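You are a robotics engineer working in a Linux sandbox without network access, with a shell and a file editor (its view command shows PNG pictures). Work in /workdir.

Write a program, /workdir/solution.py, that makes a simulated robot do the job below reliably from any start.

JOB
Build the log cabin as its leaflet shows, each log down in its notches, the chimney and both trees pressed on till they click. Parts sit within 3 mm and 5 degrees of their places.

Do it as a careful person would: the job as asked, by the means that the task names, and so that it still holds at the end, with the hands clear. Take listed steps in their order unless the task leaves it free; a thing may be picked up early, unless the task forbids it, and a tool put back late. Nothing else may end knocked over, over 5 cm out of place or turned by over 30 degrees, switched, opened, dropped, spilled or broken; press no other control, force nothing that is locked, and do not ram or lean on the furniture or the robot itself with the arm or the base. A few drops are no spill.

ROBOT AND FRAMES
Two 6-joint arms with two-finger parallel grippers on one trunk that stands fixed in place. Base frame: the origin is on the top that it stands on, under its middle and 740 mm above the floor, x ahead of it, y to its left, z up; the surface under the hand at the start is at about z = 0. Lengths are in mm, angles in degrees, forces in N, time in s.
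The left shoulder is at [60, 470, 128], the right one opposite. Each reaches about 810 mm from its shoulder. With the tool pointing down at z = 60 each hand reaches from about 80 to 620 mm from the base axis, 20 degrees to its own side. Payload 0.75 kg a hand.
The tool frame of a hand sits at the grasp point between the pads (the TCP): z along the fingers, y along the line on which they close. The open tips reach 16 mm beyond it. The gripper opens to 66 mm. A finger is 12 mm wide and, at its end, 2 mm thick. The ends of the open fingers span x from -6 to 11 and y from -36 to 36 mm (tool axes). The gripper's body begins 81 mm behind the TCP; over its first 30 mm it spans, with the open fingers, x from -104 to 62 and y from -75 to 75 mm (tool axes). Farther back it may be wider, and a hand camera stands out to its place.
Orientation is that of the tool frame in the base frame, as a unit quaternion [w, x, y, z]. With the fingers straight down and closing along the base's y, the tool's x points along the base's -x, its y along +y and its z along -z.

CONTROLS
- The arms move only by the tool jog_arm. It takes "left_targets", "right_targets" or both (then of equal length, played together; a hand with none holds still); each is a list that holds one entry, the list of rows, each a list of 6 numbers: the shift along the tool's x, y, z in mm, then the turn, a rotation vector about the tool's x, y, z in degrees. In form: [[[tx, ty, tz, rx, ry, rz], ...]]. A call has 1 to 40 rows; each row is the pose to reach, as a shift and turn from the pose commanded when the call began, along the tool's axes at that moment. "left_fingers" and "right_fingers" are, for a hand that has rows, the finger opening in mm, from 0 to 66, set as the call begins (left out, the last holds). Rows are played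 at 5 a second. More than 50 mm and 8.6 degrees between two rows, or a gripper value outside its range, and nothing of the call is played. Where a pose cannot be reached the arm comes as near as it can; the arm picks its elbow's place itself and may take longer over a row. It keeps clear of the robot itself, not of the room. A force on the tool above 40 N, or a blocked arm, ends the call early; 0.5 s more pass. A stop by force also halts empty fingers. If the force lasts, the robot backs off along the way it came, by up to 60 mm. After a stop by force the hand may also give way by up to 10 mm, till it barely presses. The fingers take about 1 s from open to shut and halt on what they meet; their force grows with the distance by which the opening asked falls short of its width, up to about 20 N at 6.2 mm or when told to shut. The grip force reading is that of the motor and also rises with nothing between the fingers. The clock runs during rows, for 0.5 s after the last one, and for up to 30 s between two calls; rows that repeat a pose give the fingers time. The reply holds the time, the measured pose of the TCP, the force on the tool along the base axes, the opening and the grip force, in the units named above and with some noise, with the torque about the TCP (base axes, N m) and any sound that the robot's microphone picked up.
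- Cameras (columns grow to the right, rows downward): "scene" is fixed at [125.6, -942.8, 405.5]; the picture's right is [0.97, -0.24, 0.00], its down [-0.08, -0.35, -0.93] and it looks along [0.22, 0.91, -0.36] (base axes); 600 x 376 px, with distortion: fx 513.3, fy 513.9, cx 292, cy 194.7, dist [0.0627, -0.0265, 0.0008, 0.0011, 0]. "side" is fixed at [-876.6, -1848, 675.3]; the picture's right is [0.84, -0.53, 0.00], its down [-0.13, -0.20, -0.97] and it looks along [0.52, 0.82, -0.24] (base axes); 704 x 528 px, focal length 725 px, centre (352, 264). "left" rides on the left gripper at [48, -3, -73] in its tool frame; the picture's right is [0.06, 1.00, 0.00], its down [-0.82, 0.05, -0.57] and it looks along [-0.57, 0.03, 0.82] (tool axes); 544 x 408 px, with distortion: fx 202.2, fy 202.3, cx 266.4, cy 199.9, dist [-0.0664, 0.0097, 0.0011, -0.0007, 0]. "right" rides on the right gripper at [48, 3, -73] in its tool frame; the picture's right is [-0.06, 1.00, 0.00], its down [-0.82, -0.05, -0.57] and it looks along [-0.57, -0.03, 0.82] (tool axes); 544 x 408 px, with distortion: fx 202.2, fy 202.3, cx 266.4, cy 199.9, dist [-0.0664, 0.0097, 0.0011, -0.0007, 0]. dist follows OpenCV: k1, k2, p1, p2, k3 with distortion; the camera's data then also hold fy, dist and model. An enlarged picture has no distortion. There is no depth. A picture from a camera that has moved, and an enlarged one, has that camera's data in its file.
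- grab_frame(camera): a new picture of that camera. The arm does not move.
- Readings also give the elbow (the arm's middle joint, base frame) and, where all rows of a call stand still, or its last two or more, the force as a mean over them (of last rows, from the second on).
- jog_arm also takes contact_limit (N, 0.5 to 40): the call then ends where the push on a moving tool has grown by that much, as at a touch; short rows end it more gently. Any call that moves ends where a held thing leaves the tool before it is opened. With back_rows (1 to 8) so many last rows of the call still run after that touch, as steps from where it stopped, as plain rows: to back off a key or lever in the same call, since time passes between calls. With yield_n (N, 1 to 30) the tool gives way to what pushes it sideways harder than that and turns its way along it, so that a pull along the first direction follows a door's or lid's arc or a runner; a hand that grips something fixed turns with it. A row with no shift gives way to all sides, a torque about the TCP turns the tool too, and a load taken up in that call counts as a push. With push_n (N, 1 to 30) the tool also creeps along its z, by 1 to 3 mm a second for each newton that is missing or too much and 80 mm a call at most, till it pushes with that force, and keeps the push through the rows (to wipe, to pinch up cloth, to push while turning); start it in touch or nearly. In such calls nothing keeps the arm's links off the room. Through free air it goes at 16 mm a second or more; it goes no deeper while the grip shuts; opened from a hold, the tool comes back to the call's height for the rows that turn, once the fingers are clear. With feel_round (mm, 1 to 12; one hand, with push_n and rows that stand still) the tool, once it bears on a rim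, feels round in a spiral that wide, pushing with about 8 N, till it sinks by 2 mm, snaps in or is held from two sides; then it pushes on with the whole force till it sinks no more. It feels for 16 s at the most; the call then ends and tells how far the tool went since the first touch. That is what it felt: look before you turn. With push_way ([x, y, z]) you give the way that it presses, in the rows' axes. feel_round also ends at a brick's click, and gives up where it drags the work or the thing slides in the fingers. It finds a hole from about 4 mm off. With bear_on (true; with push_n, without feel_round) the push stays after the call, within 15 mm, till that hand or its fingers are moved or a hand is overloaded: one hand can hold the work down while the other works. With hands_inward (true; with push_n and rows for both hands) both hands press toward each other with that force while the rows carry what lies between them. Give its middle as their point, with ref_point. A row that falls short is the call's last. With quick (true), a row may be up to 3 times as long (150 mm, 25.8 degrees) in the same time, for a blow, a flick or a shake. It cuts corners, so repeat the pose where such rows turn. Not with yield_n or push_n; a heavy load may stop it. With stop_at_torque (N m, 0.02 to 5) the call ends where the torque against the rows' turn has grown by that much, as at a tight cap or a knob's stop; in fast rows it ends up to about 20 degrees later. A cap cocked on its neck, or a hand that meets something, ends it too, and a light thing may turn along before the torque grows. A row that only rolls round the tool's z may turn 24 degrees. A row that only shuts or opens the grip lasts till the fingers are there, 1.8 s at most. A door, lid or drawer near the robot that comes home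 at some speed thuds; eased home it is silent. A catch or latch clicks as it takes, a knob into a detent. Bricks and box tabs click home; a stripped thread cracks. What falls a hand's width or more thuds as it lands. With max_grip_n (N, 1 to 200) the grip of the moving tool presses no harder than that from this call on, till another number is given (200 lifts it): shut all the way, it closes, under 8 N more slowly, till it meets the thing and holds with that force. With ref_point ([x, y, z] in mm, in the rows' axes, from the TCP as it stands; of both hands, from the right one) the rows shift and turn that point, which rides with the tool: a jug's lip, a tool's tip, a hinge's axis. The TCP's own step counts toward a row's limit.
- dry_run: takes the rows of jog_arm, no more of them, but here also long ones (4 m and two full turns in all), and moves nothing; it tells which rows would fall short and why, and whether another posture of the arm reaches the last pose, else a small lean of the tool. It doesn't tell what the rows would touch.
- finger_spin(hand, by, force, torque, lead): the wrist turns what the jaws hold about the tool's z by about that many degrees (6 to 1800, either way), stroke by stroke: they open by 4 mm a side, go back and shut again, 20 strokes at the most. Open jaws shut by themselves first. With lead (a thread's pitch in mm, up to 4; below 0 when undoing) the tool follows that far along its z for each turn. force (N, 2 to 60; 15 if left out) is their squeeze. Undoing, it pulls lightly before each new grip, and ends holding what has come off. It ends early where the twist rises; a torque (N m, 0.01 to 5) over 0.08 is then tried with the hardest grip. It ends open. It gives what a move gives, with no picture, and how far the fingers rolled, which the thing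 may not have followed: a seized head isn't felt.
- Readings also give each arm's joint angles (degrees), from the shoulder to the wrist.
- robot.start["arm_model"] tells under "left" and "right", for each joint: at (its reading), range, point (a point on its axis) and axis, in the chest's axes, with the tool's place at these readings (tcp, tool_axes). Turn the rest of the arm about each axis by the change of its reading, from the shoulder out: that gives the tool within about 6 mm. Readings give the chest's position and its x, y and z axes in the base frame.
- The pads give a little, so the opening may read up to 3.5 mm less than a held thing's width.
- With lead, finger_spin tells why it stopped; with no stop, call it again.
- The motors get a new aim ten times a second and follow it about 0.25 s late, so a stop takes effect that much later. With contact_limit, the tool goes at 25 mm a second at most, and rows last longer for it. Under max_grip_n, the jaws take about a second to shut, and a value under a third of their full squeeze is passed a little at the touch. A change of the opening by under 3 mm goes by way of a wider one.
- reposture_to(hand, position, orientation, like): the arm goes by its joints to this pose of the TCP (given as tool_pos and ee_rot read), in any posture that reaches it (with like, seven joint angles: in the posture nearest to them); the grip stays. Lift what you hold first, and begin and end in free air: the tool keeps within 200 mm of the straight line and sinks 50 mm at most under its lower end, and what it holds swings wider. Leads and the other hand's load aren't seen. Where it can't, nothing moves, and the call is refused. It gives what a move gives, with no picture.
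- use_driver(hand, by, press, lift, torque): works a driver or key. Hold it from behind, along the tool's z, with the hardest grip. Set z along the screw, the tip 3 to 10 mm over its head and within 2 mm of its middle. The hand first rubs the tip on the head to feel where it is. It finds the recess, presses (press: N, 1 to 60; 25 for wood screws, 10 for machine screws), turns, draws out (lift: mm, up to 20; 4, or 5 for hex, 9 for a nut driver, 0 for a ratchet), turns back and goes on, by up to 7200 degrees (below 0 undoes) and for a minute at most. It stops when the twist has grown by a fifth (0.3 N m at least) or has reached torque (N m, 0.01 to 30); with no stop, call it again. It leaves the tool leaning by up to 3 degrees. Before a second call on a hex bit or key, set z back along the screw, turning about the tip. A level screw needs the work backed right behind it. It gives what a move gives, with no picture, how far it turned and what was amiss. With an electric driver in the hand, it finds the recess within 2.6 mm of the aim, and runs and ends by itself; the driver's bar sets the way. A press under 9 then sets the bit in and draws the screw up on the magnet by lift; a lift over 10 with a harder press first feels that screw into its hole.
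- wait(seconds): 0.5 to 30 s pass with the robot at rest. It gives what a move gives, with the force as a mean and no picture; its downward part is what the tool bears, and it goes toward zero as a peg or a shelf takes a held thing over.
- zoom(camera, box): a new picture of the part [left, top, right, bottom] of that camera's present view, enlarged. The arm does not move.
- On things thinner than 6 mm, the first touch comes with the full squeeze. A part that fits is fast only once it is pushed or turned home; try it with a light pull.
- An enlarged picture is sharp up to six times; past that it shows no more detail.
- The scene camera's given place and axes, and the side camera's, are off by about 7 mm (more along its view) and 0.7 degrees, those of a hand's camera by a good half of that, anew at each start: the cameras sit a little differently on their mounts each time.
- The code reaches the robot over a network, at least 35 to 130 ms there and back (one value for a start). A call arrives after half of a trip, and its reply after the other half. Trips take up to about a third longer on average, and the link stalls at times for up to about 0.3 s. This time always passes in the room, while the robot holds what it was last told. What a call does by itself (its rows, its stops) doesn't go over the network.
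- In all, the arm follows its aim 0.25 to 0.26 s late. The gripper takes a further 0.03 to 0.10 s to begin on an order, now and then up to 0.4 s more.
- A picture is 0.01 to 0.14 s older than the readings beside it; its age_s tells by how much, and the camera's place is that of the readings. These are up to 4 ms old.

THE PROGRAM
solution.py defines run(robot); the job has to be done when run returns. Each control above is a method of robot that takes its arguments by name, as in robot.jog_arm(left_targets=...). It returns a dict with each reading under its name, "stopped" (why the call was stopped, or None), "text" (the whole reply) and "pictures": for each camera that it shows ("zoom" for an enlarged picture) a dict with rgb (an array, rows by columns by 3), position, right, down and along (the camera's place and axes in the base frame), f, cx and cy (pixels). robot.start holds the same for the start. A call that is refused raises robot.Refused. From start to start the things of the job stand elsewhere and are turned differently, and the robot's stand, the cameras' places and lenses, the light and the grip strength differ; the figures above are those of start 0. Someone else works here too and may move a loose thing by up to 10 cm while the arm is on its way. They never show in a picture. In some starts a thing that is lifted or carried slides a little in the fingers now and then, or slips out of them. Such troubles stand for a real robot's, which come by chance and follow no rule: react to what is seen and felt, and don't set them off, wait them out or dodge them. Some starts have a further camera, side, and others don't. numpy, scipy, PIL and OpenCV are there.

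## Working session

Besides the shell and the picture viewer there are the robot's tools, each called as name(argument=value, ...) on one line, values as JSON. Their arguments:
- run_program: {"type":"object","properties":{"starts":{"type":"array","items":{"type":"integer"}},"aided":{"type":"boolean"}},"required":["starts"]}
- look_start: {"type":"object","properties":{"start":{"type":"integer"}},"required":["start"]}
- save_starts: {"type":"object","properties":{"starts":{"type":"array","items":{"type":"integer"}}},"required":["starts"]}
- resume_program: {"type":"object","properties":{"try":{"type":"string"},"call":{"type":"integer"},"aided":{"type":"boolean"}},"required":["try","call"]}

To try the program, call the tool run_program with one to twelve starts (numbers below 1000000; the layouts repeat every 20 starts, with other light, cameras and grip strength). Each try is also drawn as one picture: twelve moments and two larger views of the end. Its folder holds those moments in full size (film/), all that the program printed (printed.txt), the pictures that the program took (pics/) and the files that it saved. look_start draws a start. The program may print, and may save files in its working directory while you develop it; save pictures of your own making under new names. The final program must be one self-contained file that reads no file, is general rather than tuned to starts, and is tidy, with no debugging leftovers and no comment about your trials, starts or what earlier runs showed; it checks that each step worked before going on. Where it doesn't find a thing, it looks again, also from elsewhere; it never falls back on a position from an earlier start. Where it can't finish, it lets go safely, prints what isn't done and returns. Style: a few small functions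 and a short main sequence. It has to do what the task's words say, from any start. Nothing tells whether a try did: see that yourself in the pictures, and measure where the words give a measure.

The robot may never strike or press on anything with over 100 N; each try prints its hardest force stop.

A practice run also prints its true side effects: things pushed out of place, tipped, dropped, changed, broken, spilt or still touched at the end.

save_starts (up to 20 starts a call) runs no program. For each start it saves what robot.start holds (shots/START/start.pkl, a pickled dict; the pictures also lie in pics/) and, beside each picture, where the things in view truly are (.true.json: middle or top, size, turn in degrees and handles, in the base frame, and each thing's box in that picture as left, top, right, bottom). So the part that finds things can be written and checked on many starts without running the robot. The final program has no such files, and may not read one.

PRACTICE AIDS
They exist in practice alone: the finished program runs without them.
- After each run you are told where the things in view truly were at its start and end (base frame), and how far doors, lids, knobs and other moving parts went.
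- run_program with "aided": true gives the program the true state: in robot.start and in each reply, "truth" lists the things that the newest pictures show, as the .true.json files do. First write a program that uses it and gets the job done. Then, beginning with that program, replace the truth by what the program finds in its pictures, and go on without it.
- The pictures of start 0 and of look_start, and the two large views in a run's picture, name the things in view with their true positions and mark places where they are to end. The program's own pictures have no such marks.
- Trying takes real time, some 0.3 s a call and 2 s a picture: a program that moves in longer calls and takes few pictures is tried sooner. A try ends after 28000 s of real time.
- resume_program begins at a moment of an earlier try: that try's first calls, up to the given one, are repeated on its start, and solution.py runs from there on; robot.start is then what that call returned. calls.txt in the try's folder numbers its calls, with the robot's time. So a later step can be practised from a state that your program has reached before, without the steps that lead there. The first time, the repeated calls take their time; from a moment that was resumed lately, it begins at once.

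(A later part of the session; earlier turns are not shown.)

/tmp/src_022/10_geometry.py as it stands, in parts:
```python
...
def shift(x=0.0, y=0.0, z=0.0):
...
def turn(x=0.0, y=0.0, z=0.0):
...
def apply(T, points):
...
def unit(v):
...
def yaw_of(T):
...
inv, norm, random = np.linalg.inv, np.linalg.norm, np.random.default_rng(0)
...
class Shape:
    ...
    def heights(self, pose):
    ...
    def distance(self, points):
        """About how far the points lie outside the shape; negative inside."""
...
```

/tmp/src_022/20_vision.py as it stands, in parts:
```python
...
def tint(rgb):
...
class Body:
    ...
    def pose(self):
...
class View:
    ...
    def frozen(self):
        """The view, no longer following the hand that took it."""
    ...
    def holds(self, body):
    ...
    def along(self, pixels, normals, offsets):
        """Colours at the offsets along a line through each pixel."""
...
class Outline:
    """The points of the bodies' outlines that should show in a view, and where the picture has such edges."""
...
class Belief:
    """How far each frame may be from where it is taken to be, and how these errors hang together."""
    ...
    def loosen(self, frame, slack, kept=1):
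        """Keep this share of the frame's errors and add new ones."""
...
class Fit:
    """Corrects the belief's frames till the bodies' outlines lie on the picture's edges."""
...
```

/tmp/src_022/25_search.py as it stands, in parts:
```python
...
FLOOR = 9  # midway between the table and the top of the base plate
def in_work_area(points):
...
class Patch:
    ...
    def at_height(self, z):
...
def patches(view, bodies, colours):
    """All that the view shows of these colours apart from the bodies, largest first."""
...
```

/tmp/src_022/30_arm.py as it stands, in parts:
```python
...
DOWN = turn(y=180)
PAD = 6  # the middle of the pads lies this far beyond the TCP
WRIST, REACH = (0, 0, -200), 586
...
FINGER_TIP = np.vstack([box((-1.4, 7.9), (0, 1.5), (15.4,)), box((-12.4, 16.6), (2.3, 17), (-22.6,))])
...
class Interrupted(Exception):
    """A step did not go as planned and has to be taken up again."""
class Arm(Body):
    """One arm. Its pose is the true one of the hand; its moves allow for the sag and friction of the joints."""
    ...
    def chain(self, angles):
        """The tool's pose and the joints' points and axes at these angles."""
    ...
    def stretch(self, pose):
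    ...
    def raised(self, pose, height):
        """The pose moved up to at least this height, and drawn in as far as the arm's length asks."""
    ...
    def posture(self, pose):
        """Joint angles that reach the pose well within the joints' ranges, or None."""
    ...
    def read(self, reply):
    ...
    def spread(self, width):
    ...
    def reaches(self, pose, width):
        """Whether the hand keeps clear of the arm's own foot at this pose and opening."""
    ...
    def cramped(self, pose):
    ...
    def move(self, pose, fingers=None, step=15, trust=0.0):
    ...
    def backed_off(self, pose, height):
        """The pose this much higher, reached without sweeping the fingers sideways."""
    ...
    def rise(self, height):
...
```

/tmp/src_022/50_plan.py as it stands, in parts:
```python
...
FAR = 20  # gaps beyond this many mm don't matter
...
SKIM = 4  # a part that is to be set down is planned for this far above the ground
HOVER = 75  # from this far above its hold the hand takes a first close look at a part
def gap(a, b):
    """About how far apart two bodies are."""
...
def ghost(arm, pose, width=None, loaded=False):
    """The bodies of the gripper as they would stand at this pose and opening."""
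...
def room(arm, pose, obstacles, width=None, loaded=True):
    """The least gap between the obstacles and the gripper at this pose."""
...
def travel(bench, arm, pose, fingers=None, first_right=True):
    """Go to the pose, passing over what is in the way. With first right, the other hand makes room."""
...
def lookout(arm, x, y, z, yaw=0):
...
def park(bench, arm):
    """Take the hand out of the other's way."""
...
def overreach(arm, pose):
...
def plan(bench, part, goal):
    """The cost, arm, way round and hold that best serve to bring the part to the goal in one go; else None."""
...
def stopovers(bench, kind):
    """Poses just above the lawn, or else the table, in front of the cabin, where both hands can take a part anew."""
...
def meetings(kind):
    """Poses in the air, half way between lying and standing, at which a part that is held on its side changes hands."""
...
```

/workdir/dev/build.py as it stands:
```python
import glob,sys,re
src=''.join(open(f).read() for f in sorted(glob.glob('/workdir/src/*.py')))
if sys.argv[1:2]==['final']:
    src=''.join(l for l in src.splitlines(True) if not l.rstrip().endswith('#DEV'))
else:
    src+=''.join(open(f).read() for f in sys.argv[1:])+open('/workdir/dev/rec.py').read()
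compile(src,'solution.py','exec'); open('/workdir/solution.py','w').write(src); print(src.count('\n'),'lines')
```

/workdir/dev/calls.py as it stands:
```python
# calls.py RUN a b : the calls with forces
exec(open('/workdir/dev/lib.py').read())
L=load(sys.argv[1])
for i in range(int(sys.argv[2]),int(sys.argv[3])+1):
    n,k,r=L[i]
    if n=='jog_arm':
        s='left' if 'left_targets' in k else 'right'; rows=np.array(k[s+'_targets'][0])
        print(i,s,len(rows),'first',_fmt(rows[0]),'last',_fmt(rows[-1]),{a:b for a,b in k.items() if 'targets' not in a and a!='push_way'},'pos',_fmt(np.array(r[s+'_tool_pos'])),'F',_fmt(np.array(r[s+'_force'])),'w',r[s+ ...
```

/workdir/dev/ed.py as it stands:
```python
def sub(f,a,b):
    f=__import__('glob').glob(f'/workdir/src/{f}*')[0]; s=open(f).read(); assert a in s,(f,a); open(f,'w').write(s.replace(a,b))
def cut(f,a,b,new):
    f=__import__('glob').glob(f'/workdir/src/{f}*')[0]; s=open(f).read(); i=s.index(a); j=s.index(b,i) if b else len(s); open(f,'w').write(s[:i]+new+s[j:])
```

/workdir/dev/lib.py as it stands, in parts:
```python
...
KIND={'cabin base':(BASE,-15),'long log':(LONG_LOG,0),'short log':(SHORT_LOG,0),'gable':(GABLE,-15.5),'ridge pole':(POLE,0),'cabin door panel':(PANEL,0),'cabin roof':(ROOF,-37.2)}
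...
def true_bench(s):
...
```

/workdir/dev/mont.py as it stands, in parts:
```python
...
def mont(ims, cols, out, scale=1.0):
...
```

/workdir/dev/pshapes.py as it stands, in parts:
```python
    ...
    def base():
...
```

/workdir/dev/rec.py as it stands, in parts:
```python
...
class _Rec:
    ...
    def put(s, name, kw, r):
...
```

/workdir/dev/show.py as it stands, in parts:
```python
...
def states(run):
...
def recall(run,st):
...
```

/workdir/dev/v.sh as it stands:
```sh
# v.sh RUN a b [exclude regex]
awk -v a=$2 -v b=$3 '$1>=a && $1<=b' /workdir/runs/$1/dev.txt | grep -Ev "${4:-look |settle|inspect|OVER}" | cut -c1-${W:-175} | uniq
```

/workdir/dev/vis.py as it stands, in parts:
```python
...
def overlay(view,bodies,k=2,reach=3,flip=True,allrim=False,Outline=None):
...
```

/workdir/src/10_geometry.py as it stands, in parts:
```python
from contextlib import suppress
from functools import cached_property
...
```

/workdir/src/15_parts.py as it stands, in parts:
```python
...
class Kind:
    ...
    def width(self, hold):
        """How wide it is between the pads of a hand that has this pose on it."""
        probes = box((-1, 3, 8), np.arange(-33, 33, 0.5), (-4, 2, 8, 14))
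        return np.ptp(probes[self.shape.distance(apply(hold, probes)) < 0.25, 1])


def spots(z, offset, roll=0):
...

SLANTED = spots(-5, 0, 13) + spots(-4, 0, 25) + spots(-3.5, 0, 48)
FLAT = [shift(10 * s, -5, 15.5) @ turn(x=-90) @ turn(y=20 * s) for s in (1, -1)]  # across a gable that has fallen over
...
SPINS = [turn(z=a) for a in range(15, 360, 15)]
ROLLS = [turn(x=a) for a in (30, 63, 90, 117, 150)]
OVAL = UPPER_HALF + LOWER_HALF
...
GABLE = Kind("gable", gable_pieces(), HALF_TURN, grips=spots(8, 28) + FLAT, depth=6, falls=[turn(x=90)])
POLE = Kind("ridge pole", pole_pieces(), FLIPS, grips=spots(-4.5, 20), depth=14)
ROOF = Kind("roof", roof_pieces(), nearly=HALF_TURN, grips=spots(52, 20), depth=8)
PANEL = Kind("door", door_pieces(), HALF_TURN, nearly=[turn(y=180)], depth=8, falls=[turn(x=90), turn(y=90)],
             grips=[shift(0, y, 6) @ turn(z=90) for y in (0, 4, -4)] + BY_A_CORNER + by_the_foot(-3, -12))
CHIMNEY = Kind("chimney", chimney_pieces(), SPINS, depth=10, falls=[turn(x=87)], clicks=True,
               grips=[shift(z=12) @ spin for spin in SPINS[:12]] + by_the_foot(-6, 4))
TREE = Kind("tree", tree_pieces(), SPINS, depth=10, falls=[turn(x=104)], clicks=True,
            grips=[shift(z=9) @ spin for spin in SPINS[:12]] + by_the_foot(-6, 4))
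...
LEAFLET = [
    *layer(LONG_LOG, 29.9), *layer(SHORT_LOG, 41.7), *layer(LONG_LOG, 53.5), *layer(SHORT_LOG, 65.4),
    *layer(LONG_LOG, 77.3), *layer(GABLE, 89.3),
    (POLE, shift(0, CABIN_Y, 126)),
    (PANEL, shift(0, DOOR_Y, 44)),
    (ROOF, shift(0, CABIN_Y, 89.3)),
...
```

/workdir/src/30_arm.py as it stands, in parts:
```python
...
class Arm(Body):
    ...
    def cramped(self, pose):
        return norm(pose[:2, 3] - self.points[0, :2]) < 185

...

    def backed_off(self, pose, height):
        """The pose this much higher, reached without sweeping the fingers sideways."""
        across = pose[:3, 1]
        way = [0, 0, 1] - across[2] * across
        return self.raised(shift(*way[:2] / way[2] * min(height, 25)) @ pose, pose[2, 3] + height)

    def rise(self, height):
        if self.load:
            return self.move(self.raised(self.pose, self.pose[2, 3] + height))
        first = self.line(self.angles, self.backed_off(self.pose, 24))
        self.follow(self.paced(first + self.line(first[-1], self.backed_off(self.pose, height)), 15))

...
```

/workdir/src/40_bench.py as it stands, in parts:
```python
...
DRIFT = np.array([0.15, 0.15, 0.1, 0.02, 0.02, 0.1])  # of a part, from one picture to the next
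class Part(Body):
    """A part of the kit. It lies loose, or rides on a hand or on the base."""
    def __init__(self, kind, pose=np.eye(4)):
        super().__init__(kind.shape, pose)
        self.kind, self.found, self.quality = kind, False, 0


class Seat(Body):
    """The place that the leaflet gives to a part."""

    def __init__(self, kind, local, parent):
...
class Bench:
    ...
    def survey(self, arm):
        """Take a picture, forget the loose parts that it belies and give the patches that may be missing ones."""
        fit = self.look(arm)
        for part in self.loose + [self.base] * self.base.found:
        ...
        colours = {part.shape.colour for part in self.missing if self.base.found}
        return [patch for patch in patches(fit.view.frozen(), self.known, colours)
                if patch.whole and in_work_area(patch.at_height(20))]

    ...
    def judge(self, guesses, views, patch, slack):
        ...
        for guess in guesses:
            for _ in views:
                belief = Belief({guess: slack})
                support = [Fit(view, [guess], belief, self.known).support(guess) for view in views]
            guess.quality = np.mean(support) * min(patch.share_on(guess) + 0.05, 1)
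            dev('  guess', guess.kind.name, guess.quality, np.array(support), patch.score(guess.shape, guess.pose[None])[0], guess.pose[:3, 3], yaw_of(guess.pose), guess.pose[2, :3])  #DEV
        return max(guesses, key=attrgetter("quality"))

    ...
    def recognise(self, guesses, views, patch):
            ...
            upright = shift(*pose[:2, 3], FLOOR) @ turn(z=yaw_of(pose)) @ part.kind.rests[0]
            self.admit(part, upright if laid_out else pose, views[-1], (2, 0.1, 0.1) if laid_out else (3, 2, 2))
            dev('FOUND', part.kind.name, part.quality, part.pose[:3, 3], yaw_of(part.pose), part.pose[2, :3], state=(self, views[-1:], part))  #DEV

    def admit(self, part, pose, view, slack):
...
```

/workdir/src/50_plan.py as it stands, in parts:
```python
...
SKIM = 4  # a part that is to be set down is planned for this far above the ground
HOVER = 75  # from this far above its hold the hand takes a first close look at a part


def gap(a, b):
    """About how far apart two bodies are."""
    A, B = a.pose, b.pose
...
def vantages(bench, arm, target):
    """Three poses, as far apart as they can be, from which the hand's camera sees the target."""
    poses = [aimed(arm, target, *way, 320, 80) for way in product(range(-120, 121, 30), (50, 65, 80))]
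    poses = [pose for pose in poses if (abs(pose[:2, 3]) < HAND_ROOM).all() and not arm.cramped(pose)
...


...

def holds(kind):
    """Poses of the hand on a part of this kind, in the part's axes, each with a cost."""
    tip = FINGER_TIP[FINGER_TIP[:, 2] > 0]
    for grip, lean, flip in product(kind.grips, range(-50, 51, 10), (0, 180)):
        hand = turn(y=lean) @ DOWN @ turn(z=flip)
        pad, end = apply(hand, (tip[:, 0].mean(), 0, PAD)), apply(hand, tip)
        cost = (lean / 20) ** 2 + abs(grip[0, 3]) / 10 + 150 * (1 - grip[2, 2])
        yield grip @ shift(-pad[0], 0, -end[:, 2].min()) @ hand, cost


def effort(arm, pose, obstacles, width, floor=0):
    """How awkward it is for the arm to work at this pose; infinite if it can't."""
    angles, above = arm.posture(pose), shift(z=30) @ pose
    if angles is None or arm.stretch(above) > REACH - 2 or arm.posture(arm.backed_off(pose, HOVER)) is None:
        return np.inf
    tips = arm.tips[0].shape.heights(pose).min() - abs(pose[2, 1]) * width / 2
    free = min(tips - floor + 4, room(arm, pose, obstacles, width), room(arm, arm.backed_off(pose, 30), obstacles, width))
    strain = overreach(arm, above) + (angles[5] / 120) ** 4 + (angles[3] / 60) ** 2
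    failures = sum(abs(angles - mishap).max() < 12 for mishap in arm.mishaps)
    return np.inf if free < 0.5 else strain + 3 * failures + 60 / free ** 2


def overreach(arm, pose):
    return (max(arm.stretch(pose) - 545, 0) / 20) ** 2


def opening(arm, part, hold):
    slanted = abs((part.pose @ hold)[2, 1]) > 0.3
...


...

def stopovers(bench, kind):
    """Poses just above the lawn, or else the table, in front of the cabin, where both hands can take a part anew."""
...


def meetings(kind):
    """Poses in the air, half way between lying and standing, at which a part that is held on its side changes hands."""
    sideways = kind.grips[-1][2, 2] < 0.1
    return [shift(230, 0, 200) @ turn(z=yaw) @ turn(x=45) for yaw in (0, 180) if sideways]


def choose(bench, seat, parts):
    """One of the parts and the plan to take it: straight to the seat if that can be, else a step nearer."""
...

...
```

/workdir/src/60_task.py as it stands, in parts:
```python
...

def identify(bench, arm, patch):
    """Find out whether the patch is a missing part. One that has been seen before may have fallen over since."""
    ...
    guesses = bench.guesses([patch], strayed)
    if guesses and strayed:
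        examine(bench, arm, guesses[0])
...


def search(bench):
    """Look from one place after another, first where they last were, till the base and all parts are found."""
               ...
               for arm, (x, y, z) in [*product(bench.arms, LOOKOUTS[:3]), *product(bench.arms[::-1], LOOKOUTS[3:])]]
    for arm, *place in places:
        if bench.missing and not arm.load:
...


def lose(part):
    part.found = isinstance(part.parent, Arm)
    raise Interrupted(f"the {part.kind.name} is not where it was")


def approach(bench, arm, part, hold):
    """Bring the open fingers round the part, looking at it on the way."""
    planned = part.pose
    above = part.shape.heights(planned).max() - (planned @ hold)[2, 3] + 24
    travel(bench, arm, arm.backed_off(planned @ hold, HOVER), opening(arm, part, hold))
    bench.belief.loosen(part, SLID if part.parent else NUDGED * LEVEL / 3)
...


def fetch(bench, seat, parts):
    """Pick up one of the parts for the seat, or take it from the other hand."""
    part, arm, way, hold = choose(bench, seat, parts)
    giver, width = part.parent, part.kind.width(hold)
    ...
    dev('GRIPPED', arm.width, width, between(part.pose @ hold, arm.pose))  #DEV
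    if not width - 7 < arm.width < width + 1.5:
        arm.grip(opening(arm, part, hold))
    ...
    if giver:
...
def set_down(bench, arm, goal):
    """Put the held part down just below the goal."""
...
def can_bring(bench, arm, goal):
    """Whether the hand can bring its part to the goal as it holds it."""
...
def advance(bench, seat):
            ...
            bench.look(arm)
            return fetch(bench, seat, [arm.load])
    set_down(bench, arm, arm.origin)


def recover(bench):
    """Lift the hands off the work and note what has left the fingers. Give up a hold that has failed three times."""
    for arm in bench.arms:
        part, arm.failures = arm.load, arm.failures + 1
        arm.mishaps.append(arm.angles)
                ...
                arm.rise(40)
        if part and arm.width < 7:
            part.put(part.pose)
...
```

```bash
cd /workdir && export OMP_NUM_THREADS=1; bash dev/v.sh 023_start70 159 300 "look |settle|inspect|OVER" | head -60 | cut -c1-130; echo; bash dev/v.sh 023_start64 535 546 "xx" | cut -c1-150; python3 dev/calls.py 023_start64 536 546 | cut -c1-220
```

```text
 159  226 INTERRUPTED FORCED DROP short log at [410. 358. 123.] width 0.3
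 160  228 travel right [280 -340 290] height 205.12
 161  232 travel left [408 355 280] height 164.53
 163  236 travel left [270 165 270] height 270.00
 165  238 travel left [305 400 300] height 265.94
 167  242 travel left [410 375 270] height 270.00
 169  244 travel right [270 -95 270] height 270.00
 171  248 travel right [305 -330 300] height 268.61
 173  251 travel right [410 -305 270] height 270.00
 175  253 travel right [380 -117 270] height 269.70
 177  256 travel right [220 -195 270] height 268.97
 179  259 travel right [340 -425 300] height 270.92
 181  262 travel left [400 165 270] height 266.45
 183  265 travel left [220 265 270] height 270.00
 185  268 travel left [340 495 300] height 271.19
 187  272 PLAN short log 1.45 left hold [3.25 .00 9.4] z [.00 -.00 -1] x [-1 .05 -.00] [-5 -4 136 -.00 48 83] [53 25 89 .00 66 50]
 187  272 travel left [323 493 105] height 105.07
 194  283 GRIPPED 20.30 21.00 [.74 .14 -1.95 -.23 .01 -.56]
 195  285 travel left [336 108 84] height 97.24
 196  290 travel right [147 -99.9 210] height 210.23
 209  303 DOWN [-.68 -1.31 .48 -.28 -.10 -.07] False
 226  322 DOWN [-.22 -.75 .52 -.07 .21 -.14] False
 230  326 PLACED short log [-.49 -.80 -.18 -.64 .27 -.01]
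 230  326 PLAN short log 2.36 left hold [2.16 .00 10.5] z [.17 -.01 -.98] x [-.98 .05 -.17] [3 -13 146 -14 48 100] [64 41 62 -9 73
 230  326 travel left [269 494 107] height 94.66
 238  339 GRIPPED 20.60 21.00 [-.15 .22 -.17 .18 -.06 -.51]
 239  341 travel left [329 -12.2 83.4] height 76.48
 242  347 INTERRUPTED FORCED DROP short log at [407. 167. 108.] width 0.0
 243  349 travel right [280 -340 290] height 203.94
 244  353 travel left [406 165 280] height 151.75
 246  355 travel left [439 247 253] height 253.06
 248  362 travel left [337 307 226] height 226.23
 250  366 travel left [276 132 226] height 223.73
 252  371   guess short log 0.61 [.71 .46 .66] 0.92 [393 189 11.5] 8.75 [.00 .79 .61]
 252  371   guess short log 0.64 [.73 .49 .69] 0.94 [393 189 11.5] 8.89 [-.00 .82 .58]
 252  371   guess short log 0.76 [.82 .67 .78] 0.93 [393 188 11.7] 8.69 [-.00 .98 .19]
 252  371   guess short log 0.66 [.71 .70 .56] 0.89 [393 189 12] 8.86 [-.01 1 .08]
 252  371   guess short log 0.64 [.73 .50 .69] 0.95 [393 189 11.5] -171.09 [.00 .81 -.58]
 252  371   guess short log 0.64 [.72 .51 .68] 0.95 [393 189 11.4] -171.11 [.01 .81 -.58]
 252  371 FOUND short log 0.76 [394 189 8.97] 7.77 [.03 .98 .19]
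 252  371 travel left [408 355 280] height 223.52
 254  377 travel left [270 165 270] height 270.00
 256  380 travel left [305 400 300] height 267.99
 258  383 travel left [410 375 270] height 270.00
 260  386 travel right [270 -95 270] height 270.00
 262  389 travel right [305 -330 300] height 269.82
 264  392 travel right [410 -305 270] height 270.00
 266  394 travel right [380 -117 270] height 267.96
 268  397 travel right [220 -195 270] height 270.00
 270  400 travel right [340 -425 300] height 272.14
 272  403 travel left [400 165 270] height 268.51
 274  406 travel left [220 265 270] height 270.00
 276  409 travel left [340 495 300] height 267.05
 281  417 PLAN short log 2.37 left hold [2.16 .00 10.5] z [.17 -.01 -.98] x [-.98 .05 -.17] [3 -24 156 -13 50 99] [64 41 62 -9 73 
 281  417 travel left [217 497 106] height 106.27
 289  429 GRIPPED 20.50 21.00 [-.73 .35 -.76 .01 .01 -.17]
 290  431 travel left [330 -12.3 84.1] height 56.68
 291  437 travel right [147 -100 210] height 210.38

 535  883 look left [.73 -.17 .79 -.00 .10 .05] base 1.00 398 all 0.91 1232 surprise 2
 535  883 PLAN gable 13.68 right hold [25.8 .00 24.5] z [.02 .17 -.98] x [-.09 -.98 -.17] [71 -4 110 8 27 70] [70 32 76 3 62 -16]
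 535  883 travel right [204 -44.6 285] height 324.79
 537  889 look right [-.14 .58 -.41 -.12 .04 .30] base 1.00 399 all 0.96 914 surprise 3
 539  891 look right [.01 .31 -.75 -.07 .01 .07] base 0.99 442 all 0.94 877 surprise 1
 541  894 look right [.60 .50 .03 -.03 .05 -.12] base 1.00 500 all 0.98 966 surprise 4
 542  897   settle [5.22 .70 -17] 1.73
 543  899   settle [8.43 -.41 12.6] 1.83
 544  902   settle [4.58 -.95 3.15] 1.17
 545  903 GRIPPED 0.20 19.00 [21 -2.45 -3.86 .33 .07 1.54]
 546  904 INTERRUPTED the gable is not where it was
 546  904 travel right [280 -340 290] height 259.80
536 right 14 first [-2.17 1.28 .58 .10 .36 .38] last [53.4 304 14.6 -44.6 -12.7 3.65] {'right_fingers': 27.0} pos [204 -47.4 280] F [.90 1.2 6.9] w 27.0 q [69.6 -10.5 .00 103 5.1 41.5 66.5] 
538 right 7 first [-1.36 5.56 -11 -1.37 -.51 -.09] last [9.09 -22 19.6 -1.1 .42 -1.31] {} pos [200 -48.7 248] F [.10 3.2 5.6] w 27.0 q [69.7 -10.7 .00 110 7.6 34.3 62.8] 
540 right 9 first [1.09 1.4 -1.22 -.13 -.04 -.20] last [12.3 -10.2 45.3 -.09 -.06 -.03] {} pos [197 -24.2 218] F [-1.3 -6.9 13.4] w 27.0 q [71.7 -5.8 .00 111 6.5 26.5 64.6] 
542 right 8 first [-4.2 12.8 -11.4 -1.88 -.80 .04] last [-4.47 -.19 11.8 -1.31 -1.56 .05] {} pos [201 -16.4 217] F [-5.4 -10.6 17.2] w 26.7 q [72.1 -4.7 .00 112 3.7 22.8 67.5] 
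543 right 8 first [-3.16 7.31 -6.31 -.69 -.36 .15] last [-.64 -8.83 8.67 1.19 .26 .01] {} pos [198 -15.5 187] F [-7.5 -8.4 3.7] w 27.8 q [72.2 -2 .00 113 5.5 22.5 66] 
544 right 8 first [-2.65 8.47 -9.68 -1.13 -.40 .11] last [-10 4.58 -5.04 -.77 -1.18 .11] {} pos [202 -14.9 197] F [-11.5 -5.9 7.8] w 27.9 q [71.8 -2.6 .00 112 5.9 23.1 65.4] 
545 right 1 first [.00 .00 .00 .00 .00 .00] last [.00 .00 .00 .00 .00 .00] {'right_fingers': 0.0} pos [201 -13.7 197] F [-10.3 -4.7 7.1] w 0.2 q [71.9 -2.5 .00 112 6.1 22.4 64.9] 
546 right 1 first [.00 .00 .00 .00 .00 .00] last [.00 .00 .00 .00 .00 .00] {'right_fingers': 27.0} pos [203 -14.2 196] F [-9.7 -8.3 4.9] w 27.2 q [71.7 -2.5 .00 112 5.5 22.4 65.8] 
```

```bash
cd /workdir && export OMP_NUM_THREADS=1; bash dev/v.sh 023_start59 221 350 "look |settle|inspect|travel|guess" | cut -c1-150 | head -50;  bash dev/v.sh 023_start64 55 75 "settle|guess" | cut -c1-150
```

```text
 221  341 INTERRUPTED FORCED DROP short log at [409.  35.  95.] width 0.2
 253  401 FOUND short log 0.90 [403 30.8 54.8] -169.55 [-.08 .75 -.65]
 253  401 PLAN short log 8.51 right hold [7.76 .00 9.41] z [.17 -.00 -.98] x [.98 -.01 .17] [42 42 71 55 58 -2] [56 39 65 -9 70 -121]
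 262  420 GRIPPED 22.30 21.00 [.02 -.51 .50 -.32 -.13 .08]
 271  437 OVER [-1.91 -.86 3.1 .46 .12 -.22]
 276  444 OVER [-1.55 .99 1.37 .28 .23 .10]
 281  451 OVER [.03 -.26 .55 -.19 .08 .01]
 284  453 DOWN [.58 -.09 4.7 .05 .07 .01] False
 284  453 INTERRUPTED the short log did not go down
 291  459 OVER [.53 -.14 7.02 .51 -.20 -.04]
 296  466 OVER [.02 .78 2.67 .14 .23 .10]
 301  473 OVER [.77 -.33 3.84 .23 -.03 .14]
 306  480 OVER [-.61 1.34 2.74 .02 -.03 .05]
 309  483 OVER [-.78 -.92 -.85 .26 .23 -.13]
 312  485 DOWN [.34 .07 4.79 .46 .02 .07] False
 312  485 INTERRUPTED the short log did not go down
 319  491 OVER [.32 -.24 .88 .01 .23 -.21]
 322  493 DOWN [.46 .37 4.79 -.04 .02 -.13] False
 322  493 INTERRUPTED the short log did not go down
 339  534 FOUND short log 0.99 [401 33.4 55.5] 18.02 [-.02 .30 -.96]
 339  534 PLAN short log 6.38 left hold [-.19 .00 11.3] z [.50 -.01 -.87] x [-.87 .01 -.50] [61 30 84 -34 49 103] [66 46 57 -30 67 75]
 347  548 GRIPPED 21.00 22.00 [-1.45 -.19 .07 -.29 -.15 -.55]
  56   62 look left [.75 .02 -.27 -.09 -.03 -.04] base 1.00 967 all 0.94 3706 surprise 22
  57   62 travel left [220 265 270] height 270.00
  59   66 look left [.08 -.70 -.37 .11 -.07 .21] base 0.98 683 all 0.94 2979 surprise 8
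  60   66 FOUND long log 0.85 [481 309 21] 83.78 [.00 -.00 1]
  60   66 PLAN long log 2.60 left hold [3.25 .00 9.4] z [-.00 .00 -1] x [.09 1 .00] [21 26 92 -.00 62 -75] [54 41 63 -.00 76 -41]
  60   66 travel left [481 306 105] height 105.38
  62   72 look left [1.87 1.34 -2.41 -.42 .35 -.07] base 0.98 192 all 0.97 2759 surprise 11
  64   75 look left [.81 .72 -.71 -.16 .02 -.04] base 0.91 192 all 0.56 2115 surprise 4 long log:0.00
  64   75 INTERRUPTED the long log is not where it was
  65   77 travel left [481 309 280] height 98.91
  67   82 look left [.23 -.62 1.12 -.04 .21 .35] base 0.99 440 all 0.89 2137 surprise 13
  67   82 travel left [413 477 220] height 219.51
  69   87 look left [-2.28 -1.38 -1.98 -.43 -.12 .29] base 0.93 100 all 0.95 2709 surprise 24
  69   87 travel left [349 370 220] height 219.51
  71   91 look left [-1.44 .02 .91 -.14 .15 -.15] base 0.00 0 all 0.90 3046 surprise 36
  71   91 travel left [436 309 245] height 217.26
  73   95 look left [.37 1.22 -1.97 .01 .14 .02] base 0.00 0 all 0.95 3521 surprise 28
  73   95 FOUND long log 0.81 [476 369 17] -96.29 [-.01 .31 .95]
  73   95 PLAN long log 2.77 left hold [3.25 .00 9.4] z [-.00 .00 -1] x [.09 1 .00] [23 18 106 .00 56 -73] [54 41 64 -.00 75 -41]
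  73   95 travel left [427 313 104] height 104.19
```

```bash
cd /workdir && export OMP_NUM_THREADS=1; cat dev/exam.py; cat > /tmp/t1.py <<'E'
import sys; sys.argv=['x']
exec(open('/workdir/dev/show.py').read())
ims=[]
for run,n0,ns in (('023_start70',252,(248,250,252)),('023_start71',292,(288,290,292))):
    S=states(run); st=[s for s in S if s['n']<=n0][-1]; b,_,part=recall(run,st); P=part.pose; k=part.kind
    for n in ns:
        b,views,_=recall(run,[s for s in S if s['n']==n][0]); v=views[-1]; g=Part(k,P)
        o=Outline(v,[g],b.known); c=tint(v.along(o.pixels,o.normals,[-3,3])); d=c[:,1]-c[:,0]
        off,sc=o.search(1+2*o.tolerance); ok=((abs(off)<2*o.tolerance[:,None]+.3)&(sc>.25)).any(1)
        for ch in np.unique(o.change,axis=0):
            m=(o.change==ch).all(1)
            print(n,ch,m.sum(),'ok',ok[m].mean().round(2),'good',np.median(d[m&ok],0) if (m&ok).any() else '','bad',np.median(d[m&~ok],0) if (m&~ok).any() else '')
        im=overlay(v,[g],k=2,Outline=lambda v,bs:o); ims.append(im[130:-130,200:-200])
mont(ims,3,'/tmp/m.png',0.75)
E
python3 /tmp/t1.py
```

```text
# offline test of the three-view recognition: exam.py RUN...
exec(open('/workdir/dev/show.py').read().split("if __name__")[0])
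def cases(run):
    L=load(run); S={s['views'][0][0]:s for s in states(run)[::-1]}; names=[x[0] for x in L]
    for i in range(len(L)-6):
        if names[i:i+6]==['jog_arm','zoom']*3 and all(i+k in S for k in (1,3,5)) and names[i-1]!='zoom' or names[i-2:i+6]==['jog_arm','zoom']*4 and names[i-6:i-2]==['jog_arm','zoom']*2 and names[i-7]!='zoom':
            views=[]
            for k in (1,3,5): b,v,_=recall(run,S[i+k]); views.append(v[0].frozen() if k<5 else v[0])
            T=[t for t in L[i+4][2].get('truth') or [] if t['name'] in KIND and 'centre' in t and t['name']!='cabin base']
            T=[t for t in T if min([norm(apply(p.pose,(0,0,-KIND[t['name']][1]))-t['centre']) for p in b.known if p.kind is KIND[t['name']][0]]+[99])>10]
            for p in b.parts: p.quality=.9
            yield i+5,b,views,T
if __name__=='__main__' and sys.argv[0].endswith('exam.py'):
    ims=[]
    for run in [a for a in sys.argv[1:] if '_' in a]:
        for n,b,views,T in cases(run):
            print(run,n,'missing',[p.kind.name for p in b.missing],[(t['name'],t['centre'],t['yaw'],t.get('tilt')) for t in T])
            if not T or not b.missing: continue
            col=b.missing[0].shape.colour; xy=T[0]['centre'][:2]; t=time.time()
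            sight=[p for v in views for p in islice((p for p in patches(v,b.known,[col]) if norm(p.at_height(20)[:2]-xy)<90),1)]
            g=b.guesses(sight,True) if len(sight)==3 else []
            if g: b.recognise(g,views,sight[-1])
            print('   time',round(time.time()-t))
248 [-3.5  3.7  0.8] 130 ok 0.41 good [-2.75  3.81 -0.38] bad [-0.45 -0.11 -1.76]
250 [-3.5  3.7  0.8] 125 ok 0.54 good [-2.23  3.3   0.01] bad [-0.34 -0.21 -0.22]
252 [-3.5  3.7  0.8] 118 ok 0.86 good [-2.38  3.64 -0.08] bad [-1.67  1.99 -1.21]
288 [-11.     3.17   0.27] 22 ok 0.14 good [-3.21  1.05 -4.52] bad [-0.39  0.94 -3.88]
288 [-3.5  3.7  0.8] 83 ok 0.42 good [-2.6   3.54 -0.17] bad [-0.47  1.5  -1.54]
290 [-11.     3.17   0.27] 20 ok 0.0 good  bad [-1.06  2.65 -2.27]
290 [-3.5  3.7  0.8] 92 ok 0.62 good [-2.33  2.74 -0.32] bad [-0.61  0.98  0.25]
292 [-3.5  3.7  0.8] 104 ok 0.88 good [-3.19  3.82 -0.21] bad [-1.65  1.59 -2.44]
```

View /tmp/m.png

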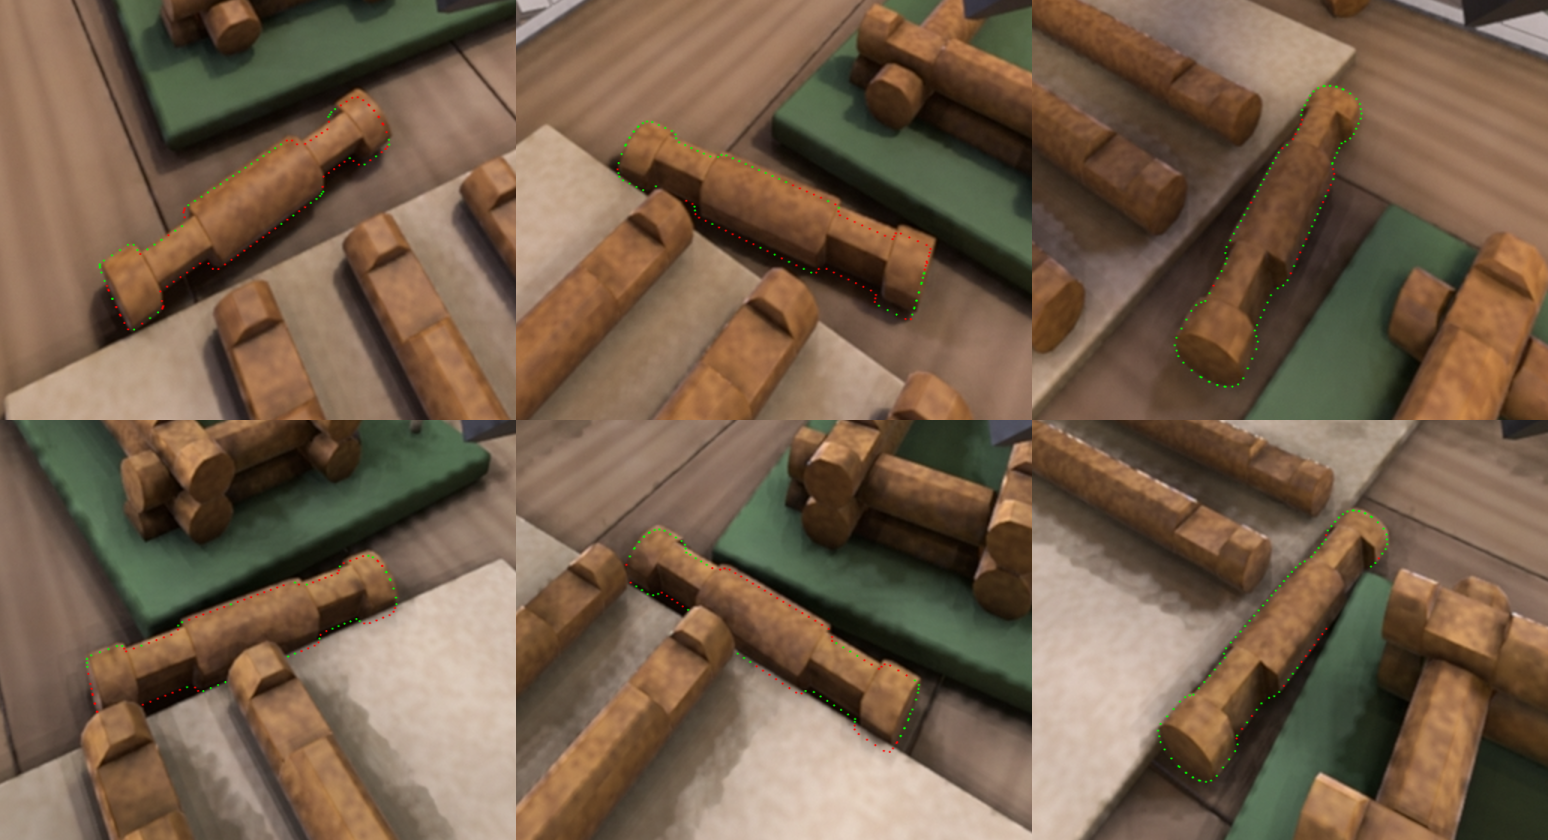

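```bash
cd /workdir && python3 - <<'E'
exec(open('dev/ed.py').read())
sub('10','from contextlib','from collections import namedtuple\nfrom contextlib')
sub('15','spots(-3.5, 0, 48)','spots(-3.5, 0, 46) + spots(-3.5, 0, 70) + spots(-3.5, 0, 90)')
sub('15','(30, 63, 90, 117, 150)','(76, 47, 104, 133, 23, 157)')
cut('30','    def backed_off(','    def rise(','''    def backed_off(self, pose, distance):
        """The pose drawn back upward by this much, without sweeping the fingers sideways."""
        across = pose[:3, 1]
        return self.raised(shift(*distance * unit([0, 0, 1] - across[2] * across)) @ pose, 0)

''')
cut('50','def holds(kind):','def overreach(','''def holds(kind):
    """Poses of the hand on a part of this kind, in the part's axes, each with a cost."""
    tip = FINGER_TIP[FINGER_TIP[:, 2] > 0]
    for grip, lean, flip, shallower in product(kind.grips, range(-50, 51, 10), (0, 180), (0, 4)):
        hand = turn(y=lean) @ DOWN @ turn(z=flip)
        pad, end = apply(hand, (tip[:, 0].mean(), 0, PAD)), apply(hand, tip)
        cost = (lean / 20) ** 2 + abs(grip[0, 3]) / 10 + 30 * min(5 * (1 - grip[2, 2]), 1) + 1.5 * shallower
        yield grip @ shift(-pad[0], 0, shallower - end[:, 2].min()) @ hand, cost


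def effort(arm, pose, obstacles, width, floor=0):
    """How awkward it is for the arm to work at this pose; infinite if it can't."""
    angles, above = arm.posture(pose), shift(z=30) @ pose
    if angles is None or arm.stretch(above) > REACH - 2 or arm.posture(arm.backed_off(pose, HOVER)) is None:
        return np.inf
    tips = arm.tips[0].shape.heights(pose).min() - abs(pose[2, 1]) * width / 2
    free = min(tips - floor + 4, room(arm, pose, obstacles, width), room(arm, arm.backed_off(pose, 30), obstacles, width))
    strain = overreach(arm, above) + (angles[5] / 120) ** 4 + (angles[3] / 60) ** 2
    failures = sum(abs(angles - mishap).max() < 12 for mishap in arm.mishaps)
    return np.inf if free < 0.5 else strain + 3 * failures + 60 / free ** 2 + max(FLOOR - tips, 0)


''')
cut('50','def opening(','def stopovers(','''def plan(bench, part, goals):
    """The plan that best serves to bring the part to one of the goals in one go; None if there is none."""
    giver = [body for arm in bench.arms if arm.load for body in ghost(arm, arm.pose)]
    kind, others = part.kind, [body for body in bench.standing if body is not part]
    ways, floor = [part.pose @ variant for variant in kind.alike], part.shape.heights(part.pose).min()
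    options = [(cost + overreach(arm, shift(z=30) @ goal @ hold), cost + 6 * (part.pose[1, 3] * arm.sign < -80), arm, hold, goal)
               for (hold, cost), arm, goal in product(holds(kind), bench.arms, goals) if not arm.load]
    best, lowest = None, np.inf
    for least, cost, arm, hold, goal in sorted(options, key=itemgetter(0)):
        picks = [way for way in ways if least < lowest and (way @ hold)[2, 2] < -0.4 and arm.stretch(way @ hold) < REACH]
        width = kind.width(hold) if picks else 0
        cost += effort(arm, goal @ hold, others, width + 8) if width else np.inf
        for way, (margin, risk) in product(picks[::1 + len(picks) // 9], MARGINS[arm.cramped(part.pose):]):
            opening = min(width + margin, 66)
            total = cost + risk + effort(arm, way @ hold, others + giver, opening, floor) if cost + risk < lowest else np.inf
            if total < lowest and arm.reaches(way @ hold, opening):
                best, lowest = Plan(arm, way, hold, opening), total
                chosen = goal  #DEV
    if best: dev('PLAN', kind.name, lowest, best.arm.side, 'hold', best.hold[:3, 3], best.opening, 'z', (best.way @ best.hold)[:3, 2], (chosen @ best.hold)[:3, 2], best.arm.posture(best.way @ best.hold).round(), best.arm.posture(chosen @ best.hold).round())  #DEV
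    return best


''')
sub('30','return norm(pose[:2, 3] - self.points[0, :2]) < 185','return bool(norm(pose[:2, 3] - self.points[0, :2]) < 185)')
sub('50','''first close look at a part
''','''first close look at a part
MARGINS = (14, 0), (8, 4)  # by how much the fingers open wider than a part, and what that costs

Plan = namedtuple("Plan", "arm way hold opening")  # way: the part's pose, of those alike, that the hold refers to
''')
cut('50','def choose(',None,'''def clearings(bench, kind):
    """Poses just above the free table in front of the base, for a fallen part that can't be righted where it lies."""
    poses = [bench.base.pose @ shift(0, -150, SKIM) @ turn(z=yaw) @ rest for rest in kind.rests[1:3] for yaw in (0, 90, 180, 270)]
    return [pose for pose in poses if gap(Part(kind, pose), bench.base) >= FAR]


def choose(bench, seat, parts):
    """One of the parts and the plan to take it: straight to the seat if that can be, else a step nearer."""
    def remoteness(part):
        beside = 3 * seat.pose[:2, 3] - 2 * bench.base.pose[:2, 3]
        return norm(part.pose[:2, 3] - beside) + 30 * min(gap(part, body) for body in [bench.base, *bench.seats])

    kind = seat.kind
    parts = sorted((part for part in parts if part.kind is kind and bench.base.found), key=remoteness)
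    for part in parts:
        stages = [seat.pose], stopovers(bench, kind), meetings(kind), clearings(bench, kind)
        for goals in stages[:2] if part.parent else stages:
            best = plan(bench, part, goals)
            if best:
                return part, best
    raise Interrupted(f"no hand can take the {kind.name} as it lies" if parts else f"no {kind.name} is to be seen")
''')
sub('15','''        return np.ptp(probes[self.shape.distance(apply(hold, probes)) < 0.25, 1])''','''        inside = probes[self.shape.distance(apply(hold, probes)) < 0.25, 1]
        return inside.max(initial=0) - inside.min(initial=0)''')
sub('60','def approach(bench, arm, part, hold):','def approach(bench, arm, part, hold, opening):')
sub('60','opening(arm, part, hold)','opening')
sub('60','part, arm, way, hold = choose(','part, (arm, way, hold, opening) = choose(')
sub('60','    approach(bench, arm, part, hold)\n','    approach(bench, arm, part, hold, opening)\n')
sub('60','< width + 1.5:','< width + 2.5:')
E
cat > dev/tfall.py <<'E'
# offline planner test for fallen parts: tfall.py KIND shots... [gap] [v]
exec(open('/workdir/dev/lib.py').read())
_dev=dev
def dev(*a,**k):
    if 'v' in sys.argv and a[0]!='travel': _dev(*a)
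def follow(self,path,fingers=None,trust=0):
    self.readings=path[-1]-self.bias.sum(0); self.local=self.chain(self.angles)[0]
    if fingers: self.spread(fingers)
Arm.follow=follow
kind=globals()[sys.argv[1]]; rng=np.random.default_rng(1)
for s in [int(x) for x in sys.argv[2:] if x.isdigit()]:
  for which in [i for i,(k,_) in enumerate(LEAFLET) if k is kind][-1:]:
    b=true_bench(s); b.seats[-3].parent=next(p for p in b.parts if p.kind is ROOF)
    for a in b.arms: a.reaches=lambda pose,w,a=a: norm(pose[:2,3]-a.points[0,:2])>125+w/2
    for seat in b.seats[:which+1]:
        part=min((p for p in b.loose if p.kind is seat.kind),key=lambda p:norm(p.pose[:2,3]-3*seat.pose[:2,3]+2*b.base.pose[:2,3]))
        if seat is not b.seats[which]: part.put(seat.pose,b.base); seat.part=part
    P=part.pose; out=[]
    for trial in range(6):
        while True:
            yaw=rng.uniform(0,360) if kind.clicks else yaw_of(P)+180*(trial%2)+rng.normal()*30
            rests=kind.rests[:5] if 'log' in kind.name or kind in(POLE,ROOF) else kind.rests[1:]
            rest=rests[rng.integers(len(rests))]@kind.nearly[trial//2%len(kind.nearly)]
            part.put(shift(*(P[:2,3]+rng.uniform(.0,.5)*(seat.pose[:2,3]-P[:2,3])+rng.normal(size=2)*15),9)@turn(z=yaw)@rest)
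            if 'gap' in sys.argv:
                sg=-np.sign(P[1,3]); g=rng.uniform(0,10); x=rng.uniform(-70,70); yaw=90*(kind.shape.radius>64 and not kind.clicks)+180*(trial%2)+rng.normal()*4
                for d in range(110,220):
                    part.put(b.base.pose@shift(sg*d,x,0)@turn(z=yaw)@rest)
                    if gap(part,b.base)>g: break
            if all(gap(part,p)>0 for p in b.standing if p is not part): break
        log=[]; t=time.time(); dev("AT",part.pose[:3,3],"top",part.pose[:3,2],"gap",min(gap(part,p) for p in b.standing if p is not part))
        for a in b.arms: follow(a,[a.posture(lookout(a,280,340*a.sign,290))],66)
        for step in range(4):
          try:
            _,(arm,way,hold,op)=choose(b,seat,[part]); travel(b,arm,arm.backed_off(way@hold,HOVER),op); arm.move(way@hold)
            if arm.other.load: arm.other.load=None; arm.other.rise(50)
            arm.load,part.parent,part.local=part,arm,inv(hold); arm.spread(kind.width(hold)); arm.rise(25); log.append(arm.side[0]+':')
            name,g=[(name,g) for name,G in (('seat',[seat.pose]),('stop',stopovers(b,kind)),('meet',meetings(kind)),('clear',clearings(b,kind))) for g in G if can_bring(b,arm,g)][0]
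            log[-1]+=name; park(b,arm.other); travel(b,arm,arm.raised(shift(z=30*(name!='meet'))@g@hold,0))
            if name=='seat': break
            if name!='meet': arm.load=None; part.put(shift(z=-4)@g); arm.rise(50)
          except Interrupted as e: log.append('FAIL '+str(e)[:12]); break
        for a in b.arms: a.load=None
        out.append('>'.join(log)+f'({time.time()-t:.0f})')
    print(kind.name,s,*out,flush=True)
E
export OMP_NUM_THREADS=1; (timeout 500 python3 dev/tfall.py SHORT_LOG 11 19 gap > /tmp/a1 2>&1 &  timeout 500 python3 dev/tfall.py SHORT_LOG 11 19 > /tmp/a2 2>&1; wait); cat /tmp/a1 /tmp/a2
```

```text
short log 11 l:meet>r:seat(29) l:seat(10) l:seat(8) l:seat(1) l:seat(9) l:meet>FAIL no hand can (34)
short log 19 l:seat(4) l:stop>r:seat(7) l:seat(3) l:seat(4) l:seat(2) l:stop>r:seat(7)
short log 11 l:seat(3) l:seat(6) l:seat(5) l:stop>r:seat(6) l:seat(3) l:stop>r:seat(8)
short log 19 l:seat(2) l:seat(1) l:stop>r:seat(6) l:meet>r:seat(16) l:seat(4) l:seat(5)
```

```bash
cd /workdir && python3 - <<'E'
exec(open('dev/ed.py').read())
sub('50','''    sideways = kind.grips[-1][2, 2] < 0.1
''','')
sub('50','for yaw in (0, 180) if sideways]','for yaw in (0, 180) if kind in (GABLE, PANEL, CHIMNEY, TREE)]')
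sub('15','grips=spots(-4.5, 20), depth=14)','grips=spots(-4.5, 20) + spots(-3.5, 0, 18) + spots(-3, 0, 36), depth=14)')
sub('60','''            return fetch(bench, seat, [arm.load])
    set_down(bench, arm, arm.origin)
''','''            return fetch(bench, seat, [arm.load])
    part = arm.load
    set_down(bench, arm, next((goal for goal in clearings(bench, seat.kind) if can_bring(bench, arm, goal)), arm.origin))
    lose(part)
''')
cut('60','''    for arm in bench.arms:
        part, arm.failures''','        if part and arm.width < 7','''    for arm in sorted(bench.arms, key=lambda arm: bool(arm.load)):
        part, arm.failures = arm.load, arm.failures + 1
        arm.mishaps.append(arm.angles)
        with suppress(Interrupted):
            if arm.pose[2, 3] < 100 or room(arm, arm.pose, bench.standing + arm.other.gripper) < FAR:
                arm.rise(40 if part else HOVER)
''')
sub('40','''            for _ in views:
                belief = Belief({guess: slack})
                support = [Fit(view, [guess], belief, self.known).support(guess) for view in views]
''','''            for _ in views:
                belief, support = Belief({guess: slack}), []
                for view in views:
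                    support.append(Fit(view, [guess], belief, self.known).support(guess))
                    belief.loosen(guess, 8 * DRIFT)
''')
sub('40','''        return [patch for patch in patches(fit.view.frozen(), self.known, colours)
                if patch.whole and in_work_area(patch.at_height(20))]''','''        return [patch for patch in patches(fit.view.frozen(), self.known, colours) if in_work_area(patch.at_height(20))]''')
sub('40','''            self.admit(part, upright if laid_out else pose, views[-1], (2, 0.1, 0.1) if laid_out else (3, 2, 2))''','''            lying = shift(z=max(-part.shape.heights(pose).min(), 0)) @ pose
            self.admit(part, upright if laid_out else lying, views[-1], (2, 0.1, 0.1) if laid_out else (1, 2, 2))''')
E
export OMP_NUM_THREADS=1; ( (for k in SHORT_LOG LONG_LOG POLE GABLE; do timeout 250 python3 dev/tfall.py $k 11 gap; done) > /tmp/a1 2>&1 &  (for k in PANEL TREE CHIMNEY GABLE; do timeout 250 python3 dev/tfall.py $k 2; done) > /tmp/a2 2>&1; wait); cat /tmp/a1 /tmp/a2
```

```text
short log 11 l:clear>l:clear>l:clear>l:clear(68) l:seat(7) l:seat(7) l:seat(2) l:seat(8) l:clear>r:seat(21)
long log 11 l:seat(4) l:clear>l:clear>l:clear>l:clear(103) l:seat(6) l:seat(12) l:seat(14) l:clear>l:seat(25)
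ridge pole 11 r:seat(11) r:seat(9) FAIL no hand can (19) r:seat(7) r:seat(6) r:seat(9)
gable 11 r:meet>l:seat(3) r:meet>l:seat(3) r:meet>l:seat(3) r:meet>l:seat(3) r:meet>l:seat(3) r:meet>l:seat(3)
door 2 r:stop>l:seat(4) r:clear>r:stop>l:seat(14) r:clear>r:stop>l:seat(12) r:stop>l:seat(3) r:clear>r:stop>l:seat(8) r:seat(2)
tree 2 r:meet>l:seat(37) r:meet>l:seat(18) r:meet>l:seat(40) r:meet>l:seat(24) r:meet>l:seat(23) r:meet>l:seat(24)
chimney 2 r:seat(30) r:meet>l:seat(43) r:seat(5) r:seat(7) r:meet>l:seat(95) r:seat(7)
gable 2 r:meet>l:seat(2) r:meet>l:seat(2) r:meet>l:seat(2) r:meet>l:seat(2) r:meet>l:seat(2) r:meet>l:seat(2)
```

```bash
cd /workdir && cat > /tmp/t2.py <<'E'
exec(open('/workdir/dev/lib.py').read())
last=[]
def dev(*a,**k): last[:]=a
for s in map(int,sys.argv[1:]):
  for which in (0,7,9):
    b=true_bench(s)
    for a in b.arms: a.reaches=lambda pose,w,a=a: True
    for seat in b.seats[:which+1]:
        part=next(p for p in b.loose if p.kind is seat.kind)
        if seat is not b.seats[which]: part.put(seat.pose,b.base); seat.part=part
    out=[]
    for r,rest in zip((76,47,104,133),part.kind.rests[1:5]):
        part.put(b.base.pose@shift(0,-150)@rest)
        out.append(f'{r}:'+'/'.join(f'{last[2]:.0f}' if plan(b,part,g) else '-' for g in ([seat.pose],stopovers(b,part.kind))))
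    print(s,b.base.pose[0,3],which,*out,flush=True)
E
export OMP_NUM_THREADS=1; (python3 /tmp/t2.py 11 4 > /tmp/a1 2>&1 & python3 /tmp/t2.py 19 0 > /tmp/a2 2>&1; wait); cat /tmp/a1 /tmp/a2
```

```text
11 282.0 0 76:-/- 47:-/- 104:83/- 133:24/23
11 282.0 7 76:-/- 47:55/53 104:50/- 133:27/26
11 282.0 9 76:-/- 47:57/- 104:48/- 133:26/29
4 312.0 0 76:86/- 47:25/25 104:83/- 133:24/23
4 312.0 7 76:48/51 47:26/25 104:52/48 133:28/26
4 312.0 9 76:51/- 47:25/25 104:48/- 133:26/26
19 359.0 0 76:86/- 47:26/22 104:83/158 133:24/23
19 359.0 7 76:48/51 47:22/23 104:51/48 133:28/26
19 359.0 9 76:51/- 47:25/22 104:48/- 133:26/26
0 328.0 0 76:86/55 47:26/24 104:83/54 133:24/23
0 328.0 7 76:48/51 47:22/24 104:52/48 133:28/26
0 328.0 9 76:51/55 47:25/24 104:48/54 133:26/26
```

```bash
cd /workdir && python3 - <<'E'
exec(open('dev/ed.py').read())
sub('15','(76, 47, 104, 133, 23, 157)','(104, 133, 76, 47, 23, 157)')
sub('50','for yaw in (0, 90, 180, 270)]','for yaw in (0, 90, -90)]')
sub('50','''                return part, best
''','''                return part, best
    for part in parts:
        part.doubt()
''')
sub('40','''        self.kind, self.found, self.quality = kind, False, 0
''','''        self.kind, self.found, self.quality = kind, False, 0

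    def doubt(self):
        """Have it looked for anew, unless a hand holds it."""
        self.found = isinstance(self.parent, Arm)
''')
sub('60','    part.found = isinstance(part.parent, Arm)\n','    part.doubt()\n')
sub('50','product(range(-120, 121, 30), (50, 65, 80))]','product(np.arange(-135, 120, 30) + 30 * random.random(), (50, 65, 80))]')
cut('60','def identify(','    if guesses and strayed','''def identify(bench, arm, patch, thorough):
    """Find out whether the patch is a missing part. One that has been seen before may have fallen over since."""
    strayed = thorough or any(part.quality and part.shape.colour == patch.colour for part in bench.missing)
    guesses = bench.guesses([patch], strayed) if thorough or patch.whole else []
''')
cut('60','    for arm, *place in places:','def lose(','''    for thorough, (arm, *place) in product((False, True), places):
        if bench.missing and not arm.load:
            with suppress(Interrupted):
                park(bench, arm.other)
                travel(bench, arm, lookout(arm, *place, thorough * random.uniform(-30, 30)), 66)
                for patch in bench.survey(arm):
                    identify(bench, arm, patch, thorough)


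''')
E
sed -i "s/^DROPS = .*/DROPS = {'gable': 1.5, 'chimney': .7, 'ridge pole': 1, 'roof': .7, 'long log': 2.5, 'short log': 2.5, 'door': .7, 'tree': 1}/" dev/x2.py; python3 dev/build.py dev/x2.py
```

```text
1627 lines
```

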